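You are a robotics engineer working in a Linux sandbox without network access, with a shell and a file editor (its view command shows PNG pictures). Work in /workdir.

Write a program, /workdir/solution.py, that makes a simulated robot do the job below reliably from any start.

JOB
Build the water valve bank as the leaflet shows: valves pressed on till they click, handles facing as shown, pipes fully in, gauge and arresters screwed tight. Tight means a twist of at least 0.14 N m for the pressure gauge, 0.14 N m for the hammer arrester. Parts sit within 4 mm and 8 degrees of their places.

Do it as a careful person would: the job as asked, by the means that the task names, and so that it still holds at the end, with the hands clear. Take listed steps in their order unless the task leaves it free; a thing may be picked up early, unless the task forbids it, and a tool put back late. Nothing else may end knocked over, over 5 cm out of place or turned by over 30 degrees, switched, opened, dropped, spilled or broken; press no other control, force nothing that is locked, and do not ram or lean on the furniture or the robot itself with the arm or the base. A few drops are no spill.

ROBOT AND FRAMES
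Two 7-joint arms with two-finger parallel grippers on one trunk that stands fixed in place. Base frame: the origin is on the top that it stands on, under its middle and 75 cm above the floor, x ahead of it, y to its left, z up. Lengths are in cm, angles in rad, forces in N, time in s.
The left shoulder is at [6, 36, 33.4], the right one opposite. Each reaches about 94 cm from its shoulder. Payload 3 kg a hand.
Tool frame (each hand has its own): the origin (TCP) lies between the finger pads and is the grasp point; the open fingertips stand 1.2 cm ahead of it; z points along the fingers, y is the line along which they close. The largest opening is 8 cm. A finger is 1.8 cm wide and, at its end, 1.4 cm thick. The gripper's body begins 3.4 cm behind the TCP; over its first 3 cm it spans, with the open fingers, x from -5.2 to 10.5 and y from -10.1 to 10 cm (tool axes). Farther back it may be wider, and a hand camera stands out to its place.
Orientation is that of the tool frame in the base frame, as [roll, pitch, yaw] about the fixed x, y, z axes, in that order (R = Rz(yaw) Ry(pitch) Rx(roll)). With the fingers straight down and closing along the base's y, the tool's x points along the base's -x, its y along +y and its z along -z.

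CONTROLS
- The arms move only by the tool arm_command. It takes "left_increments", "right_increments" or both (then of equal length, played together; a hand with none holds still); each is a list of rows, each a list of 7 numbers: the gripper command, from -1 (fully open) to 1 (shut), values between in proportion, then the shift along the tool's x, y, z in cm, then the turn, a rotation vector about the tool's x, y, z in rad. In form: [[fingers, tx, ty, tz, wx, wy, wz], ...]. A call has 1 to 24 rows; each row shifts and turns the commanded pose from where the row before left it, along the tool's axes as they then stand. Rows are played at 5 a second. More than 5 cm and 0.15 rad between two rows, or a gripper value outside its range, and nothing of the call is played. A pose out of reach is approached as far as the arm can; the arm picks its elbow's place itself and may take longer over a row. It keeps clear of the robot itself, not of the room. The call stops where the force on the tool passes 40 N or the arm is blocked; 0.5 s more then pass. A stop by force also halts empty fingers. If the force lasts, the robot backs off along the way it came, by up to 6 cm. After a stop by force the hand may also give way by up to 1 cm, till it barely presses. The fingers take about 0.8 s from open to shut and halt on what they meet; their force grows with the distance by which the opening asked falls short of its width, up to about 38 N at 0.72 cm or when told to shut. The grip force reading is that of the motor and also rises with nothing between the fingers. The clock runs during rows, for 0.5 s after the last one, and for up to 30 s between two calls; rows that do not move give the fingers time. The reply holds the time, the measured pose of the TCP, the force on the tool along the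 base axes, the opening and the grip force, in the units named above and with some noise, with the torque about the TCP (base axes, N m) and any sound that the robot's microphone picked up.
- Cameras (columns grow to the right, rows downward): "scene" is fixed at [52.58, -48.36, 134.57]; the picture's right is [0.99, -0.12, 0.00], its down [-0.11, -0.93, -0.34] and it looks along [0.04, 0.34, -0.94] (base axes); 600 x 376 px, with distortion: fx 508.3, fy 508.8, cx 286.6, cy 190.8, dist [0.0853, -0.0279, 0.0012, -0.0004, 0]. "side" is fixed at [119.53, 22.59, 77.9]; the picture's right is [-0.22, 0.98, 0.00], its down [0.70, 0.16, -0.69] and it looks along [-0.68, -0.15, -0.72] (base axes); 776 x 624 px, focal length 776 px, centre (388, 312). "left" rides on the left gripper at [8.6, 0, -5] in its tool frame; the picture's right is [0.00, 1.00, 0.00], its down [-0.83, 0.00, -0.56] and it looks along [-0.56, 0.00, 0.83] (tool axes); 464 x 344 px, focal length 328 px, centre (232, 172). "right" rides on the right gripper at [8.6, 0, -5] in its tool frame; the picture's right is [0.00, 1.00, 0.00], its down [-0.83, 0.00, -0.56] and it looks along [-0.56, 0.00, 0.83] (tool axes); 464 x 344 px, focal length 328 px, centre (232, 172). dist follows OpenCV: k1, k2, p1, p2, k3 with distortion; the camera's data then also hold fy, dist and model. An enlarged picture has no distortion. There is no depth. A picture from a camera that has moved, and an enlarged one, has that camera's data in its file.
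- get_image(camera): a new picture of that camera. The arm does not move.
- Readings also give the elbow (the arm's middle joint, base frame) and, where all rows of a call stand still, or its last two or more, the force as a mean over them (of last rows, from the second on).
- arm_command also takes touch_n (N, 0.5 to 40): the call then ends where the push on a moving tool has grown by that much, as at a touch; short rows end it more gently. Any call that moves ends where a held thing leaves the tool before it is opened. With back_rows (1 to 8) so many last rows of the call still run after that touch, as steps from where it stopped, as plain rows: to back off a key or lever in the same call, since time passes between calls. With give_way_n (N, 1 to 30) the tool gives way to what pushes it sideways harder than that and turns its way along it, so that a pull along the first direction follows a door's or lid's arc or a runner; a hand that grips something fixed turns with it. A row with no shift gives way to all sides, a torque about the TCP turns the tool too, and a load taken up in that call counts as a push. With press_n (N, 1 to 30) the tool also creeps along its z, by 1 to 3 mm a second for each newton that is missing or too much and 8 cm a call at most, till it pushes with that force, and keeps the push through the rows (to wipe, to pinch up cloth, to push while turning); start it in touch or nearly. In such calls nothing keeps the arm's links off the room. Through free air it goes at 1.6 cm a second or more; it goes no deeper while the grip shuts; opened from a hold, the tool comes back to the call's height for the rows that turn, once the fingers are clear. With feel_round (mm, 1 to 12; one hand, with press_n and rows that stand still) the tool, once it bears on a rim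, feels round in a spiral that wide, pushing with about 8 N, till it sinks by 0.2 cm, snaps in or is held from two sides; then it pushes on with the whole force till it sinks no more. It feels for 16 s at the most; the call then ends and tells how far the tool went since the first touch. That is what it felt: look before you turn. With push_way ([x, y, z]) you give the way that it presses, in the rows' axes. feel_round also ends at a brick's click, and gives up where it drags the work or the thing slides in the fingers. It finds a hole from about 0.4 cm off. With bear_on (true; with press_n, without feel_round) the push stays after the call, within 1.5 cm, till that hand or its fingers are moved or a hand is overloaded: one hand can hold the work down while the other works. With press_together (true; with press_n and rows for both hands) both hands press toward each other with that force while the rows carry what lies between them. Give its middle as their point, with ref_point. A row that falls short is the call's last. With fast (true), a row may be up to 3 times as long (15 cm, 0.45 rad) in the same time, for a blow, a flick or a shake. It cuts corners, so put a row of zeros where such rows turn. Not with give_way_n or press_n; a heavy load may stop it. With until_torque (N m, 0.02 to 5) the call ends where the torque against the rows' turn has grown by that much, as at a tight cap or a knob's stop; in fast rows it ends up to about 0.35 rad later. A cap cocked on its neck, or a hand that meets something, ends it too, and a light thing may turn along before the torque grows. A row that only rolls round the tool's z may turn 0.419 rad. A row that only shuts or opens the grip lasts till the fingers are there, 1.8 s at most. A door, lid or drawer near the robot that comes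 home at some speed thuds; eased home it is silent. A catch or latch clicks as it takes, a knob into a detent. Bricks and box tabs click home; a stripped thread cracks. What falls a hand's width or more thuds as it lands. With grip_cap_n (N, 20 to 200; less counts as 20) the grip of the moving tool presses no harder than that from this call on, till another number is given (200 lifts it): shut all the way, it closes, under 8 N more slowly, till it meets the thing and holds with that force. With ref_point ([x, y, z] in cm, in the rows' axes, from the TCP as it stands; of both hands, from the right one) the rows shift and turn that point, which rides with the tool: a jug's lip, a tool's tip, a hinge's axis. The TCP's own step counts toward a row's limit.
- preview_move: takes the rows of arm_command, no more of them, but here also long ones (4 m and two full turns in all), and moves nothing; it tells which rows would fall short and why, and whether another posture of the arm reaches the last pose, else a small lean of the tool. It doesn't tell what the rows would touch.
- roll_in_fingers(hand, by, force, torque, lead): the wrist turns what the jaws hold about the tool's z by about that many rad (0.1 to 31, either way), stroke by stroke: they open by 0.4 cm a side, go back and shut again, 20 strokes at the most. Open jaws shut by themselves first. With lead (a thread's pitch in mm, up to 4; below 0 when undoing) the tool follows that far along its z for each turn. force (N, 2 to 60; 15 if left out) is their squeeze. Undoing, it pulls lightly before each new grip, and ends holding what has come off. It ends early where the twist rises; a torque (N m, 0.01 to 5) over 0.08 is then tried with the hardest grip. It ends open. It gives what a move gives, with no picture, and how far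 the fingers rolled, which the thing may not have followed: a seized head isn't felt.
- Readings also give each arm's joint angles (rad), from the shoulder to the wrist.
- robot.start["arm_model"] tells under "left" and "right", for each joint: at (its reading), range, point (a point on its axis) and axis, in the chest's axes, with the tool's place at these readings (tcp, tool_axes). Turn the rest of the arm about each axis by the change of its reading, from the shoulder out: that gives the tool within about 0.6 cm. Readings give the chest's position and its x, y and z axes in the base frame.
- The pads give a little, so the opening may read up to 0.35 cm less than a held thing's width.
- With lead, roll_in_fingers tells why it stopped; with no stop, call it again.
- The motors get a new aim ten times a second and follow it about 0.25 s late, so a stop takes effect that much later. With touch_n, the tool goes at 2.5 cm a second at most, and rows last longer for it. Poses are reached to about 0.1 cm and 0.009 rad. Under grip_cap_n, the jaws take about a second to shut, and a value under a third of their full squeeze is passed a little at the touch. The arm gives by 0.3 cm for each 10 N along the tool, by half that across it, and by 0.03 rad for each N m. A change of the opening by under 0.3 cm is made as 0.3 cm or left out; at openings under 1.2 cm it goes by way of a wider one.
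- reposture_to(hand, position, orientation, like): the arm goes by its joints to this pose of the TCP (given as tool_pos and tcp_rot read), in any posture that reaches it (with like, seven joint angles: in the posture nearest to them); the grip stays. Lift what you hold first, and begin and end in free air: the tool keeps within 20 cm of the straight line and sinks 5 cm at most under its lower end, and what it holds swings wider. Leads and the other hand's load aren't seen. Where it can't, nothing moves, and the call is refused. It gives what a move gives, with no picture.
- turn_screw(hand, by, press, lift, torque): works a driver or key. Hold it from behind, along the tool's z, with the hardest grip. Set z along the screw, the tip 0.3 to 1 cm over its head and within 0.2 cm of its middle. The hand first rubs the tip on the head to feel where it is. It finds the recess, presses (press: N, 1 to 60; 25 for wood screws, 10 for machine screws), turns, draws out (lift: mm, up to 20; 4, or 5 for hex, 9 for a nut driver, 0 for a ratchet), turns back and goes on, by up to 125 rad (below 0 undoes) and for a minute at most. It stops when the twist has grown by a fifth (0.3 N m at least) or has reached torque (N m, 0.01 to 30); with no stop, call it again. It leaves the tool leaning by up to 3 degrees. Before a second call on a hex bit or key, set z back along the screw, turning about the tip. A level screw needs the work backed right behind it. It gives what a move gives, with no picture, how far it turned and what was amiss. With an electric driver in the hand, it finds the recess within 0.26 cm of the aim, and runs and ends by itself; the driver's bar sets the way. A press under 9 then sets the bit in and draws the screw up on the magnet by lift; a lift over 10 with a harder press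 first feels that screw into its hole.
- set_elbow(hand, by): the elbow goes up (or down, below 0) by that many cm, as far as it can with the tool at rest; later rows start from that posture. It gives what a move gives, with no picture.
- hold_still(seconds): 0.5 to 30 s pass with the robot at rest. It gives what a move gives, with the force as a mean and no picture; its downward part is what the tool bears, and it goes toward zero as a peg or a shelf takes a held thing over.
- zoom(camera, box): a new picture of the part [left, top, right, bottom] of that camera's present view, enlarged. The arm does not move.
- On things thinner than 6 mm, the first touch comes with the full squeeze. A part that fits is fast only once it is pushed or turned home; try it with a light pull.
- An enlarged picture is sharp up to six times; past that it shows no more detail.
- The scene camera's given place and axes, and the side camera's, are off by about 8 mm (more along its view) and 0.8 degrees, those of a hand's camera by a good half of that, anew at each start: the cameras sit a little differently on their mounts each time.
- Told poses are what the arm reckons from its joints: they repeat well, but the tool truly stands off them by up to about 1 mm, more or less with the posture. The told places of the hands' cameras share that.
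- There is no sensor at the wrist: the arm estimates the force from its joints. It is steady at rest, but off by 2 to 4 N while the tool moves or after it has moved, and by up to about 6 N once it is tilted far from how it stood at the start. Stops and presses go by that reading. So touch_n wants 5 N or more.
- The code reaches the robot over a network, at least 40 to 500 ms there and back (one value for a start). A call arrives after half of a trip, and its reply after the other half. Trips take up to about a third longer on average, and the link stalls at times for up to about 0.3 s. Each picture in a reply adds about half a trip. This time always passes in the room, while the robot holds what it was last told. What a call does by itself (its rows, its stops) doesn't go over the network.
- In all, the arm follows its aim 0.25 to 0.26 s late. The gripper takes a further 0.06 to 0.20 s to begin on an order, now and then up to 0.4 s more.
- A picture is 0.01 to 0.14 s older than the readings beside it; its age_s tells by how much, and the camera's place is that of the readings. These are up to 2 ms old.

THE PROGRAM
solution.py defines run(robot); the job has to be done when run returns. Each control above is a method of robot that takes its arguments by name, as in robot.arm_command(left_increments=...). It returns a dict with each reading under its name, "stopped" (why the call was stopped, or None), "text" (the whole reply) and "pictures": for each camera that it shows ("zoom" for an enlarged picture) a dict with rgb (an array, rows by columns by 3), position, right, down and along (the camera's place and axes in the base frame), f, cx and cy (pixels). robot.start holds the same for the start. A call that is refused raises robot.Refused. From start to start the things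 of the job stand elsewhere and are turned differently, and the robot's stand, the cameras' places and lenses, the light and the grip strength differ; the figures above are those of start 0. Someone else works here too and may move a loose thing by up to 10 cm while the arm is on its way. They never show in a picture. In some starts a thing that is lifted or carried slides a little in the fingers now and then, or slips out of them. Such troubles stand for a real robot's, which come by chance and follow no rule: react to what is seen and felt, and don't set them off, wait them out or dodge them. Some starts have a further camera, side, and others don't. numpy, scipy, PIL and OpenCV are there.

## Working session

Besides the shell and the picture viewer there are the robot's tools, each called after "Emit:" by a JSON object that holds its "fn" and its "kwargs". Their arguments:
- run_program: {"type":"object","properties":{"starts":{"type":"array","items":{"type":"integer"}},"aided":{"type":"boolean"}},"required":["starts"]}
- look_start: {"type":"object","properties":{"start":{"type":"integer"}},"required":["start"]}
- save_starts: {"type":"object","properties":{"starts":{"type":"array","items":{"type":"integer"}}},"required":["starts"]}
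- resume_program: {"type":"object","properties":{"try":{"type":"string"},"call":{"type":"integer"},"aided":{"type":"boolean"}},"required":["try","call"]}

Start 0 reads:
time: 0.0
left_tool_pos: [54.04, 35.78, 31.74]
left_tcp_rot: [-3.141, 0.0, -3.14]
left_force: [0.0, 0.0, -0.1]
left_wrist_torque: [-0.01, 0.0, 0.0]
left_width: 8.0
left_grip_force: 0.0
left_joint angles: [0.021, -0.182, -0.016, 2.316, -0.003, 1.007, 0.009]
left_elbow: [8.39, 36.09, 65.99]
right_tool_pos: [52.33, -13.8, 33.36]
right_tcp_rot: [-3.142, 0.0, 3.141]
right_force: [0.0, 0.1, 0.0]
right_wrist_torque: [0.0, 0.0, 0.0]
right_width: 8.0
right_grip_force: 0.0
right_joint angles: [0.344, -0.101, 0.099, 2.183, 0.012, 1.059, 0.438]
right_elbow: [10.39, -33.48, 65.68]
chest position: [-0.02, 0.01, 33.41]
chest axes: [[1.0, 0.0, 0.0], [0.0, 1.0, 0.0], [0.0, 0.0, 1.0]]
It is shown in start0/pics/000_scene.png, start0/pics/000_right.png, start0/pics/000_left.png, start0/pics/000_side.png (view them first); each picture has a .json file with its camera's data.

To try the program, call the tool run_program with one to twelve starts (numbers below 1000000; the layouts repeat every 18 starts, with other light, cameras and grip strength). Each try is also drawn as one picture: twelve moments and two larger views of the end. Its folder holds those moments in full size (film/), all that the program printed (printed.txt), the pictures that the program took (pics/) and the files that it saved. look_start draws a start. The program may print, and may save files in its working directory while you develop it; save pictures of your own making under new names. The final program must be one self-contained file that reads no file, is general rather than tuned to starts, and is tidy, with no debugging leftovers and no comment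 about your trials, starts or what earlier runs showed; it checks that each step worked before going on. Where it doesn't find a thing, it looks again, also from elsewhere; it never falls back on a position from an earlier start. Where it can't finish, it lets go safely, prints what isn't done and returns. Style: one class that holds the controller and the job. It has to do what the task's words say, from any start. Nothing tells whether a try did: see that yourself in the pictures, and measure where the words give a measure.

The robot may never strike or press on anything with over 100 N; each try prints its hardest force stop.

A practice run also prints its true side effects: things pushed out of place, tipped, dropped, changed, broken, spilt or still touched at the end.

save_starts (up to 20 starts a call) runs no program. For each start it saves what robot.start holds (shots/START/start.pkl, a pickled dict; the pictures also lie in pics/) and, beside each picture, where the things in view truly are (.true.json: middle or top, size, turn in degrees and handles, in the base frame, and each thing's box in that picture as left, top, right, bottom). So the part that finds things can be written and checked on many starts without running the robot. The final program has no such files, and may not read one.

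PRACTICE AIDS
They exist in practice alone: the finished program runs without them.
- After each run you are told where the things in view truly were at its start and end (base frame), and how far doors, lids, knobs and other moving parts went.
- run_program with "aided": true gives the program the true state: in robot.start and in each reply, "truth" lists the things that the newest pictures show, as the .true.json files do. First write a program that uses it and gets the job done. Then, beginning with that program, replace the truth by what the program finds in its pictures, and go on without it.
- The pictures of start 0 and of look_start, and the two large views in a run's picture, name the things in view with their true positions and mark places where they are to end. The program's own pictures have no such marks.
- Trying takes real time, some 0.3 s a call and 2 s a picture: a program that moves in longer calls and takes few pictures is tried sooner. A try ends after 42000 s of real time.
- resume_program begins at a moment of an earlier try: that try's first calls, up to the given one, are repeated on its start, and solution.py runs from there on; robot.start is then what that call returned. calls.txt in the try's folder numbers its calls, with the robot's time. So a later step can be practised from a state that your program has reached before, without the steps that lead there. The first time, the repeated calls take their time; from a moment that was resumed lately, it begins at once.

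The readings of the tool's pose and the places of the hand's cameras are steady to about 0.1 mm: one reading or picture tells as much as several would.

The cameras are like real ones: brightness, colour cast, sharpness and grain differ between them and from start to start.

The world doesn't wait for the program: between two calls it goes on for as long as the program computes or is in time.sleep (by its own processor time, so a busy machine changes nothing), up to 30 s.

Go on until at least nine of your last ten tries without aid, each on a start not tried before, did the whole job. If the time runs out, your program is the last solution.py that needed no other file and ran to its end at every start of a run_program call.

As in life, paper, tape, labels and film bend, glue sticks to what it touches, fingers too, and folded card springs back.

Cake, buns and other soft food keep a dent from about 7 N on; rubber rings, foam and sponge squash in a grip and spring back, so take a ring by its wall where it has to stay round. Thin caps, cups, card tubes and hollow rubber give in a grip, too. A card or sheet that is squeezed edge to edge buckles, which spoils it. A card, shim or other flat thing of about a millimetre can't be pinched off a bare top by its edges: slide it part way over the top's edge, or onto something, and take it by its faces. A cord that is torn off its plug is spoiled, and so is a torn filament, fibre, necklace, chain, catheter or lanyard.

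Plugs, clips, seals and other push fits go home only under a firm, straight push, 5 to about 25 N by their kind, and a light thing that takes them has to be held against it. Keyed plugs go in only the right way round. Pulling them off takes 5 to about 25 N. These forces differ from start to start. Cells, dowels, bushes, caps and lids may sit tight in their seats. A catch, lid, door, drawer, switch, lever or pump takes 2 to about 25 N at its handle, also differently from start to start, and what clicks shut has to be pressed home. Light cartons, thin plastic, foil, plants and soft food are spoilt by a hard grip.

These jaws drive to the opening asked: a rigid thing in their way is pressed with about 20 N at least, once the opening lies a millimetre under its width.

```bash
cd /workdir; ls -laR . | head -50; cat start0/pics/*.json; nproc; free -g; python3 -c "import cv2, scipy, numpy; print(cv2.__version__, scipy.__version__, numpy.__version__)"; pip list 2>/dev/null
```

```text
.:
total 16
drwxr-xr-x  4 agent agent 4096 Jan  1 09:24 .
drwxr-xr-x 22 root  root  4096 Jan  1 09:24 ..
drwxr-xr-x  2 agent agent 4096 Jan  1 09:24 pics
drwxr-xr-x  3 agent agent 4096 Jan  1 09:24 start0

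./pics:
total 8
drwxr-xr-x 2 agent agent 4096 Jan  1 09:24 .
drwxr-xr-x 4 agent agent 4096 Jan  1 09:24 ..

./start0:
total 12
drwxr-xr-x 3 agent agent 4096 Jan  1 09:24 .
drwxr-xr-x 4 agent agent 4096 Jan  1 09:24 ..
drwxr-xr-x 2 agent agent 4096 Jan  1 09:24 pics

./start0/pics:
total 1596
drwxr-xr-x 2 agent agent   4096 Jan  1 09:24 .
drwxr-xr-x 3 agent agent   4096 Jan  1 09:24 ..
-rw-r--r-- 1 agent agent    190 Jan  1  1970 000_left.json
-rw-r--r-- 1 agent agent 253985 Jan  1  1970 000_left.png
-rw-r--r-- 1 agent agent    189 Jan  1  1970 000_right.json
-rw-r--r-- 1 agent agent 238026 Jan  1  1970 000_right.png
-rw-r--r-- 1 agent agent    274 Jan  1  1970 000_scene.json
-rw-r--r-- 1 agent agent 366299 Jan  1  1970 000_scene.png
-rw-r--r-- 1 agent agent    193 Jan  1  1970 000_side.json
-rw-r--r-- 1 agent agent 740486 Jan  1  1970 000_side.png
{"position": [45.26, 35.78, 36.63], "right": [-0.0017, 1.0, 0.0018], "down": [0.828, 0.0004, 0.5608], "along": [0.5608, 0.0025, -0.828], "f": 328.4, "cx": 232.0, "cy": 172.0, "age_s": 0.038}{"position": [43.63, -13.83, 38.54], "right": [0.0, 1.0, 0.002], "down": [0.8277, -0.0012, 0.5612], "along": [0.5612, 0.0016, -0.8277], "f": 328.4, "cx": 232.0, "cy": 172.0, "age_s": 0.044}{"position": [52.58, -48.36, 134.57], "right": [0.9925, -0.122, 0.0], "down": [-0.1145, -0.9316, -0.345], "along": [0.0421, 0.3424, -0.9386], "f": 508.3, "cx": 286.6, "cy": 190.8, "fy": 508.8, "dist": [0.0853, -0.0279, 0.0012, -0.0004, 0], "model": "radial", "age_s": 0.047}{"position": [119.53, 22.59, 77.9], "right": [-0.2219, 0.9751, 0.0], "down": [0.702, 0.1597, -0.6941], "along": [-0.6768, -0.154, -0.7199], "f": 776.1, "cx": 388.0, "cy": 312.0, "age_s": 0.034}2
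               total        used        free      shared  buff/cache   available
Mem:               3           0           3           0           0           3
Swap:              0           0           0
4.12.0 1.16.1 2.3.5
```

View /workdir/start0/pics/000_scene.png

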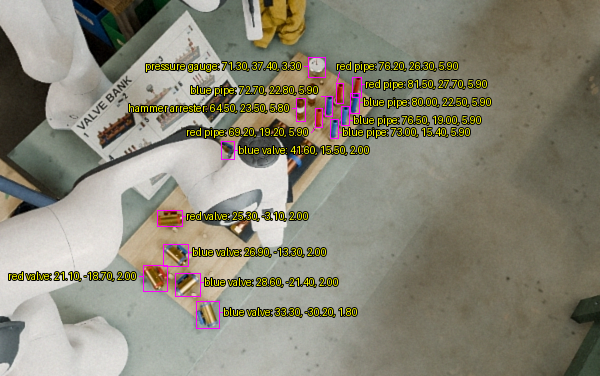

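View /workdir/start0/pics/000_side.png

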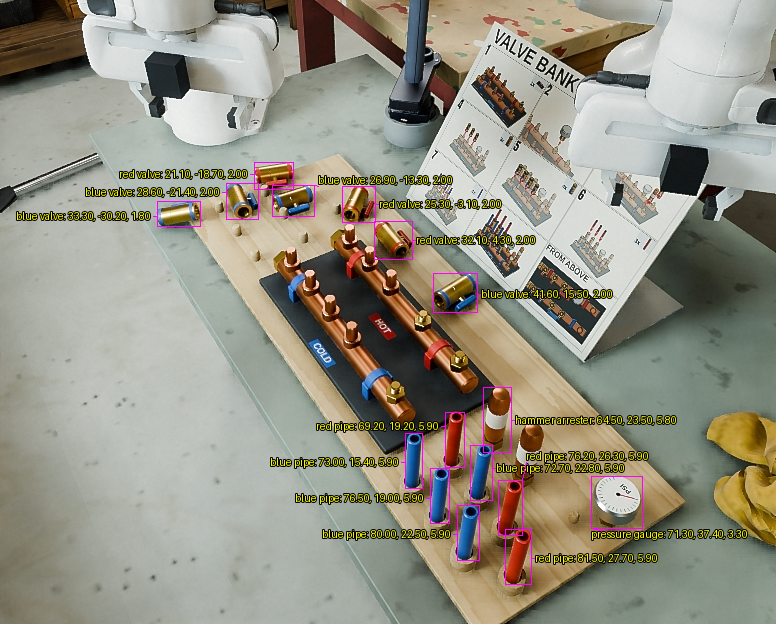

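View /workdir/start0/pics/000_left.png

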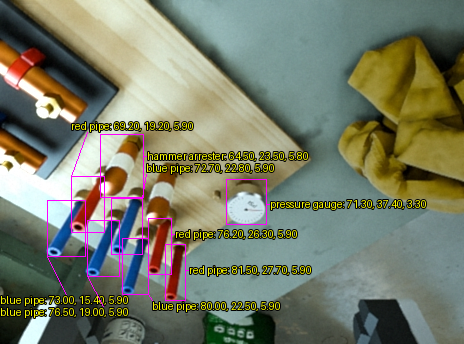

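View /workdir/start0/pics/000_right.png

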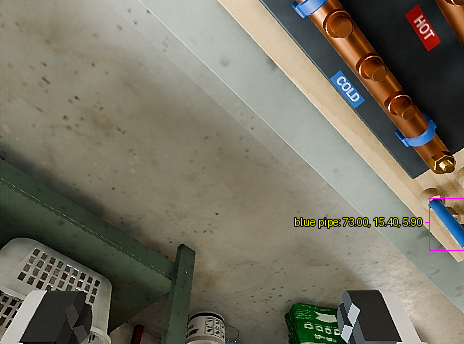

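Emit:
{"fn": "save_starts", "kwargs": {"starts": [0,1,2,3,4,5,6,7,8,9,10,11,12,13,14,15,16,17]}}

```text
shots/0: start.pkl, pics/000_scene.true.json, pics/000_right.true.json, pics/000_left.true.json, pics/000_side.true.json
shots/1: start.pkl, pics/000_scene.true.json, pics/000_right.true.json, pics/000_left.true.json, pics/000_side.true.json
shots/2: start.pkl, pics/000_scene.true.json, pics/000_right.true.json, pics/000_left.true.json, pics/000_side.true.json
shots/3: start.pkl, pics/000_scene.true.json, pics/000_right.true.json, pics/000_left.true.json, pics/000_side.true.json
shots/4: start.pkl, pics/000_scene.true.json, pics/000_right.true.json, pics/000_left.true.json, pics/000_side.true.json
shots/5: start.pkl, pics/000_scene.true.json, pics/000_right.true.json, pics/000_left.true.json, pics/000_side.true.json
shots/6: start.pkl, pics/000_scene.true.json, pics/000_right.true.json, pics/000_left.true.json, pics/000_side.true.json
shots/7: start.pkl, pics/000_scene.true.json, pics/000_right.true.json, pics/000_left.true.json, pics/000_side.true.json
shots/8: start.pkl, pics/000_scene.true.json, pics/000_right.true.json, pics/000_left.true.json, pics/000_side.true.json
shots/9: start.pkl, pics/000_scene.true.json, pics/000_right.true.json, pics/000_left.true.json, pics/000_side.true.json
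shots/10: start.pkl, pics/000_scene.true.json, pics/000_right.true.json, pics/000_left.true.json, pics/000_side.true.json
shots/11: start.pkl, pics/000_scene.true.json, pics/000_right.true.json, pics/000_left.true.json, pics/000_side.true.json
shots/12: start.pkl, pics/000_scene.true.json, pics/000_right.true.json, pics/000_left.true.json, pics/000_side.true.json
shots/13: start.pkl, pics/000_scene.true.json, pics/000_right.true.json, pics/000_left.true.json, pics/000_side.true.json
shots/14: start.pkl, pics/000_scene.true.json, pics/000_right.true.json, pics/000_left.true.json, pics/000_side.true.json
shots/15: start.pkl, pics/000_scene.true.json, pics/000_right.true.json, pics/000_left.true.json, pics/000_side.true.json
shots/16: start.pkl, pics/000_scene.true.json, pics/000_right.true.json, pics/000_left.true.json, pics/000_side.true.json
shots/17: start.pkl, pics/000_scene.true.json, pics/000_right.true.json, pics/000_left.true.json, pics/000_side.true.json
```

```bash
cd /workdir; ls -R shots/0; cat shots/0/pics/000_side.true.json; python3 -c "
import pickle
s=pickle.load(open('shots/0/start.pkl','rb'))
for k,v in s.items():
    if k=='pictures':
        for c,p in v.items(): print(c,{a:(b if a!='rgb' else b.shape) for a,b in p.items()})
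    else: print(k,':',v)
"
```

```text
shots/0:
pics
start.pkl

shots/0/pics:
000_left.json
000_left.png
000_left.true.json
000_right.json
000_right.png
000_right.true.json
000_scene.json
000_scene.png
000_scene.true.json
000_side.json
000_side.png
000_side.true.json
{"time_s": 0.0, "things": [{"name": "blue pipe", "centre": [73.0, 15.4, 5.9], "size": [1.5, 1.5, 10.0], "yaw": 45.0, "tilt": 0, "foot_top_z": [0.9, 10.9], "box": [405, 433, 422, 488]}, {"name": "blue pipe", "centre": [80.0, 22.5, 5.9], "size": [1.5, 1.5, 10.0], "yaw": 45.0, "tilt": 0, "foot_top_z": [0.9, 10.9], "box": [457, 505, 479, 560]}, {"name": "blue pipe", "centre": [72.7, 22.8, 5.9], "size": [1.5, 1.5, 10.0], "yaw": 45.0, "tilt": 0, "foot_top_z": [0.9, 10.9], "box": [470, 445, 492, 500]}, {"name": "blue pipe", "centre": [76.5, 19.0, 5.9], "size": [1.5, 1.5, 10.0], "yaw": 45.0, "tilt": 0, "foot_top_z": [0.9, 10.9], "box": [430, 468, 449, 523]}, {"name": "red pipe", "centre": [69.2, 19.2, 5.9], "size": [1.5, 1.5, 10.0], "yaw": 45.0, "tilt": 0, "foot_top_z": [0.9, 10.9], "box": [445, 412, 464, 467]}, {"name": "red pipe", "centre": [76.2, 26.3, 5.9], "size": [1.5, 1.5, 10.0], "yaw": 45.0, "tilt": 0, "foot_top_z": [0.9, 10.9], "box": [498, 480, 522, 535]}, {"name": "red pipe", "centre": [81.5, 27.7, 5.9], "size": [1.5, 1.5, 10.0], "yaw": 45.0, "tilt": 0, "foot_top_z": [0.9, 10.9], "box": [505, 529, 531, 584]}, {"name": "blue valve", "centre": [33.3, -30.2, 1.8], "size": [2.7, 4.2, 6.0], "yaw": -113.0, "tilt": 78, "foot_top_z": [-0.4, 4.1], "box": [157, 201, 200, 226]}, {"name": "blue valve", "centre": [41.6, 15.5, 2.0], "size": [2.7, 4.2, 6.0], "yaw": 54.0, "tilt": 90, "foot_top_z": [0.1, 3.9], "box": [433, 273, 477, 312]}, {"name": "blue valve", "centre": [26.9, -13.3, 2.0], "size": [2.7, 4.2, 6.0], "yaw":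 42.0, "tilt": 90, "foot_top_z": [0.1, 3.9], "box": [272, 185, 314, 216]}, {"name": "blue valve", "centre": [28.6, -21.4, 2.0], "size": [2.7, 4.2, 6.0], "yaw": 125.0, "tilt": 90, "foot_top_z": [0.1, 3.9], "box": [226, 183, 258, 219]}, {"name": "red valve", "centre": [21.1, -18.7, 2.0], "size": [2.7, 4.2, 6.0], "yaw": 29.0, "tilt": 90, "foot_top_z": [0.1, 3.9], "box": [254, 162, 293, 189]}, {"name": "red valve", "centre": [32.1, 4.3, 2.0], "size": [2.7, 4.2, 6.0], "yaw": 132.0, "tilt": 90, "foot_top_z": [0.1, 3.9], "box": [374, 221, 412, 259]}, {"name": "red valve", "centre": [25.3, -3.1, 2.0], "size": [2.7, 4.2, 6.0], "yaw": 88.0, "tilt": 90, "foot_top_z": [0.1, 3.9], "box": [342, 186, 375, 222]}, {"name": "pressure gauge", "centre": [71.3, 37.4, 3.3], "size": [5.0, 5.0, 4.8], "yaw": -130.0, "tilt": 0, "foot_top_z": [0.9, 5.7], "box": [591, 476, 642, 528]}, {"name": "hammer arrester", "centre": [64.5, 23.5, 5.8], "size": [2.5, 2.4, 9.7], "yaw": 45.0, "tilt": 0, "foot_top_z": [0.9, 10.6], "box": [483, 387, 511, 452]}]}stopped : None
text : time: 0.0
left_tool_pos: [54.04, 35.78, 31.74]
left_tcp_rot: [-3.141, 0.0, -3.14]
left_force: [0.0, 0.0, -0.1]
left_wrist_torque: [-0.01, 0.0, 0.0]
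left_width: 8.0
left_grip_force: 0.0
left_joint angles: [0.021, -0.182, -0.016, 2.316, -0.003, 1.007, 0.009]
left_elbow: [8.39, 36.09, 65.99]
right_tool_pos: [52.33, -13.8, 33.36]
right_tcp_rot: [-3.142, 0.0, 3.141]
right_force: [0.0, 0.1, 0.0]
right_wrist_torque: [0.0, 0.0, 0.0]
right_width: 8.0
right_grip_force: 0.0
right_joint angles: [0.344, -0.101, 0.099, 2.183, 0.012, 1.059, 0.438]
right_elbow: [10.39, -33.48, 65.68]
chest position: [-0.02, 0.01, 33.41]
chest axes: [[1.0, 0.0, 0.0], [0.0, 1.0, 0.0], [0.0, 0.0, 1.0]]
time : 0.0
left_tool_pos : [54.04, 35.78, 31.74]
left_tcp_rot : [-3.141, 0.0, -3.14]
left_force : [0.0, 0.0, -0.1]
left_wrist_torque : [-0.01, 0.0, 0.0]
left_width : 8.0
left_grip_force : 0.0
left_joint angles : [0.021, -0.182, -0.016, 2.316, -0.003, 1.007, 0.009]
left_elbow : [8.39, 36.09, 65.99]
right_tool_pos : [52.33, -13.8, 33.36]
right_tcp_rot : [-3.142, 0.0, 3.141]
right_force : [0.0, 0.1, 0.0]
right_wrist_torque : [0.0, 0.0, 0.0]
right_width : 8.0
right_grip_force : 0.0
right_joint angles : [0.344, -0.101, 0.099, 2.183, 0.012, 1.059, 0.438]
right_elbow : [10.39, -33.48, 65.68]
chest position : [-0.02, 0.01, 33.41]
chest axes : [[1.0, 0.0, 0.0], [0.0, 1.0, 0.0], [0.0, 0.0, 1.0]]
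scene {'position': array([ 52.58, -48.36, 134.57]), 'right': array([ 0.9925, -0.122 ,  0.    ]), 'down': array([-0.1145, -0.9316, -0.345 ]), 'along': array([ 0.0421,  0.3424, -0.9386]), 'f': 508.3, 'cx': 286.6, 'cy': 190.8, 'fy': 508.8, 'dist': array([ 0.0853, -0.0279,  0.0012, -0.0004,  0.    ]), 'model': 'radial', 'age_s': 0.047, 'rgb': (376, 600, 3)}
right {'position': array([ 43.63, -13.83,  38.54]), 'right': array([0.   , 1.   , 0.002]), 'down': array([ 0.8277, -0.0012,  0.5612]), 'along': array([ 0.5612,  0.0016, -0.8277]), 'f': 328.4, 'cx': 232.0, 'cy': 172.0, 'age_s': 0.044, 'rgb': (344, 464, 3)}
left {'position': array([45.26, 35.78, 36.63]), 'right': array([-0.0017,  1.    ,  0.0018]), 'down': array([8.280e-01, 4.000e-04, 5.608e-01]), 'along': array([ 0.5608,  0.0025, -0.828 ]), 'f': 328.4, 'cx': 232.0, 'cy': 172.0, 'age_s': 0.038, 'rgb': (344, 464, 3)}
side {'position': array([119.53,  22.59,  77.9 ]), 'right': array([-0.2219,  0.9751,  0.    ]), 'down': array([ 0.702 ,  0.1597, -0.6941]), 'along': array([-0.6768, -0.154 , -0.7199]), 'f': 776.1, 'cx': 388.0, 'cy': 312.0, 'age_s': 0.034, 'rgb': (624, 776, 3)}
arm_model : {'left': {'at': [0.02094, -0.18204, -0.01553, 2.31675, -0.00349, 1.0074, 0.00873], 'range': [[-2.86234, 2.86234], [-1.72788, 1.72788], [-2.86234, 2.86234], [0.10472, 3.03687], [-2.86234, 2.86234], [-0.57596, 3.12414], [-3.64774, 2.07694]], 'point': [[6.0, 36.0, 0.0], [6.0, 36.0, 0.0], [0.28, 36.12, 31.08], [8.39, 36.08, 32.57], [45.26, 35.83, 19.03], [45.26, 35.83, 19.03], [54.05, 35.77, 8.32]], 'axis': [[0.0, 0.0, -1.0], [0.0209, 0.9998, 0.0], [0.1811, -0.0038, -0.9835], [0.0057, 1.0, -0.0028], [-0.8452, 0.0063, 0.5344], [0.0076, 1.0, 0.0002], [0.0004, -0.0002, 1.0]], 'slides': [False, False, False, False, False, False, False], 'tcp': [54.05,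 35.77, -1.68], 'tool_axes': [[-1.0, -0.0011, 0.0004], [-0.0011, 1.0, 0.0002], [-0.0004, 0.0002, -1.0]]}, 'right': {'at': [0.344, -0.10123, 0.10001, 2.18306, 0.01187, 1.05889, 0.43808], 'range': [[-2.86234, 2.86234], [-1.72788, 1.72788], [-2.86234, 2.86234], [0.10472, 3.03687], [-2.86234, 2.86234], [-0.57596, 3.12414], [-3.64774, 2.07694]], 'point': [[6.0, -36.0, 0.0], [6.0, -36.0, 0.0], [3.0, -37.08, 31.44], [10.41, -33.55, 32.27], [44.35, -17.55, 20.67], [44.35, -17.55, 20.67], [52.32, -13.81, 9.97]], 'axis': [[0.0, 0.0, 1.0], [-0.3372, 0.9414, 0.0], [-0.0951, -0.0341, 0.9949], [-0.4291, 0.9032, -0.0101], [0.7897, 0.3697, -0.4895], [-0.4239, 0.9057, 0.0003], [0.0002, 0.0004, -1.0]], 'slides': [False, False, False, False, False, False, False], 'tcp': [52.32, -13.81, -0.03], 'tool_axes': [[-1.0, 0.0004, -0.0002], [0.0004, 1.0, 0.0004], [0.0002, 0.0004, -1.0]]}}
```

```bash
cd /workdir; mkdir -p tmp; cat > tmp/mont.py <<'E'
import sys, cv2, numpy as np
def mont(files, cols, out, scale=1.0):
    ims=[cv2.imread(f) if isinstance(f,str) else f for f in files]
    h=max(i.shape[0] for i in ims if i is not None); w=max(i.shape[1] for i in ims if i is not None)
    rows=(len(ims)+cols-1)//cols
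    M=np.zeros((rows*h,cols*w,3),np.uint8)
    for k,i in enumerate(ims):
        if i is None: continue
        r,c=divmod(k,cols); M[r*h:r*h+i.shape[0],c*w:c*w+i.shape[1]]=i
    if scale!=1: M=cv2.resize(M,None,fx=scale,fy=scale,interpolation=cv2.INTER_AREA if scale<1 else cv2.INTER_CUBIC)
    cv2.imwrite(out,M)
if __name__=='__main__':
    mont(sys.argv[4:],int(sys.argv[2]),sys.argv[1],float(sys.argv[3]))
E
python3 tmp/mont.py tmp/m.png 3 1 $(for i in 0 1 2 3 4 5 6 7 8; do echo shots/$i/pics/000_scene.png; done); python3 tmp/mont.py tmp/m2.png 3 1 $(for i in 9 10 11 12 13 14 15 16 17; do echo shots/$i/pics/000_scene.png; done); python3 -c "
import pickle
for i in range(18):
    s=pickle.load(open(f'shots/{i}/start.pkl','rb'))
    print(i,s['left_tool_pos'],s['right_tool_pos'],s['chest position'],{c:(p['rgb'].shape[:2],p['f'],list(map(float,p['position'])) if c in('scene','side') else '') for c,p in s['pictures'].items()})
"
```

```text
0 [54.04, 35.78, 31.74] [52.33, -13.8, 33.36] [-0.02, 0.01, 33.41] {'scene': ((376, 600), 508.3, [52.58, -48.36, 134.57]), 'right': ((344, 464), 328.4, ''), 'left': ((344, 464), 328.4, ''), 'side': ((624, 776), 776.1, [119.53, 22.59, 77.9])}
1 [55.0, 27.97, 27.39] [66.93, -10.59, 33.34] [-0.0, -0.0, 33.41] {'scene': ((376, 600), 314.4, [30.53, -2.6, 108.61]), 'right': ((344, 464), 328.4, ''), 'left': ((344, 464), 328.4, ''), 'side': ((624, 776), 757.6, [130.34, 10.37, 73.39])}
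2 [52.44, 26.11, 29.8] [60.25, -20.34, 35.59] [0.0, -0.0, 33.41] {'scene': ((376, 600), 316.0, [31.77, -9.17, 106.81]), 'right': ((344, 464), 328.4, ''), 'left': ((344, 464), 328.4, ''), 'side': ((624, 776), 656.9, [114.19, 26.6, 82.0])}
3 [32.71, 68.32, 28.79] [66.32, -17.19, 34.22] [-0.01, -0.01, 33.42] {'scene': ((376, 600), 486.6, [29.8, 21.3, 120.27]), 'right': ((344, 464), 328.4, ''), 'left': ((344, 464), 328.4, ''), 'side': ((624, 776), 537.6, [128.79, 40.89, 68.07])}
4 [51.27, 39.31, 33.56] [54.22, -14.94, 29.19] [0.01, 0.0, 33.39] {'scene': ((376, 600), 370.7, [89.66, 4.28, 106.02]), 'right': ((344, 464), 328.4, ''), 'left': ((344, 464), 328.4, ''), 'side': ((624, 776), 716.9, [-0.75, 25.64, 92.49])}
5 [56.04, 37.52, 29.12] [69.46, -36.02, 29.09] [-0.0, 0.0, 33.41] {'scene': ((376, 600), 360.5, [74.11, -1.42, 111.54]), 'right': ((344, 464), 328.4, ''), 'left': ((344, 464), 328.4, ''), 'side': ((624, 776), 698.2, [131.87, 19.82, 71.64])}
6 [47.34, 30.95, 36.08] [57.94, -17.59, 34.3] [0.01, 0.01, 33.41] {'scene': ((376, 600), 380.7, [57.26, 7.48, 109.91]), 'right': ((344, 464), 328.4, ''), 'left': ((344, 464), 328.4, ''), 'side': ((624, 776), 724.9, [120.97, 14.02, 78.09])}
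7 [57.21, 37.31, 28.16] [67.21, -13.1, 34.99] [0.01, -0.02, 33.39] {'scene': ((376, 600), 372.8, [43.78, 4.65, 109.92]), 'right': ((344, 464), 328.4, ''), 'left': ((344, 464), 328.4, ''), 'side': ((624, 776), 668.8, [116.53, 8.27, 84.11])}
8 [56.57, 40.64, 35.63] [62.25, -15.44, 28.18] [0.01, -0.0, 33.4] {'scene': ((376, 600), 317.2, [41.29, -1.54, 109.44]), 'right': ((344, 464), 328.4, ''), 'left': ((344, 464), 328.4, ''), 'side': ((624, 776), 638.0, [107.5, 24.48, 88.97])}
9 [55.78, 37.44, 27.44] [63.12, -14.61, 26.86] [0.02, -0.02, 33.4] {'scene': ((376, 600), 346.6, [64.04, -17.16, 112.13]), 'right': ((344, 464), 328.4, ''), 'left': ((344, 464), 328.4, ''), 'side': ((624, 776), 857.2, [162.93, 19.03, 90.88])}
10 [52.73, 33.49, 27.85] [65.9, -15.51, 29.6] [-0.0, 0.01, 33.41] {'scene': ((376, 600), 345.7, [61.17, -13.19, 108.89]), 'right': ((344, 464), 328.4, ''), 'left': ((344, 464), 328.4, ''), 'side': ((624, 776), 668.9, [126.13, 5.34, 74.53])}
11 [54.06, 28.01, 36.54] [68.04, -14.82, 34.11] [0.01, -0.0, 33.4] {'scene': ((376, 600), 399.0, [66.09, -29.04, 106.36]), 'right': ((344, 464), 328.4, ''), 'left': ((344, 464), 328.4, ''), 'side': ((624, 776), 686.3, [116.85, 39.81, 75.12])}
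12 [49.08, 27.34, 36.85] [65.55, -19.21, 33.58] [0.0, -0.0, 33.4] {'scene': ((376, 600), 341.2, [65.01, 11.8, 111.69]), 'right': ((344, 464), 328.4, ''), 'left': ((344, 464), 328.4, ''), 'side': ((624, 776), 857.2, [176.85, 30.9, 132.45])}
13 [55.53, 34.93, 27.03] [57.17, -12.84, 27.99] [0.0, 0.01, 33.41] {'scene': ((376, 600), 389.5, [53.66, -22.78, 107.74]), 'right': ((344, 464), 328.4, ''), 'left': ((344, 464), 328.4, ''), 'side': ((624, 776), 715.8, [126.9, 9.05, 74.03])}
14 [50.55, 30.65, 29.83] [54.85, -19.66, 26.86] [0.01, 0.02, 33.41] {'scene': ((376, 600), 336.2, [74.91, 4.49, 107.82]), 'right': ((344, 464), 328.4, ''), 'left': ((344, 464), 328.4, ''), 'side': ((624, 776), 857.2, [136.23, 37.88, 106.19])}
15 [54.2, 40.78, 35.88] [69.45, -35.94, 24.06] [0.01, 0.0, 33.41] {'scene': ((376, 600), 506.5, [65.14, -17.83, 110.31]), 'right': ((344, 464), 328.4, ''), 'left': ((344, 464), 328.4, ''), 'side': ((624, 776), 643.5, [128.54, 20.25, 72.4])}
16 [54.4, 39.37, 26.08] [67.8, -12.92, 32.62] [0.0, 0.0, 33.4] {'scene': ((376, 600), 352.4, [74.21, -2.22, 109.08]), 'right': ((344, 464), 328.4, ''), 'left': ((344, 464), 328.4, ''), 'side': ((624, 776), 692.4, [121.51, 32.49, 76.01])}
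17 [51.96, 36.92, 26.72] [57.9, -11.83, 28.09] [-0.02, -0.01, 33.4] {'scene': ((376, 600), 508.3, [87.07, -8.83, 141.28]), 'right': ((344, 464), 328.4, ''), 'left': ((344, 464), 328.4, ''), 'side': ((624, 776), 597.7, [115.29, 44.26, 76.81])}
```

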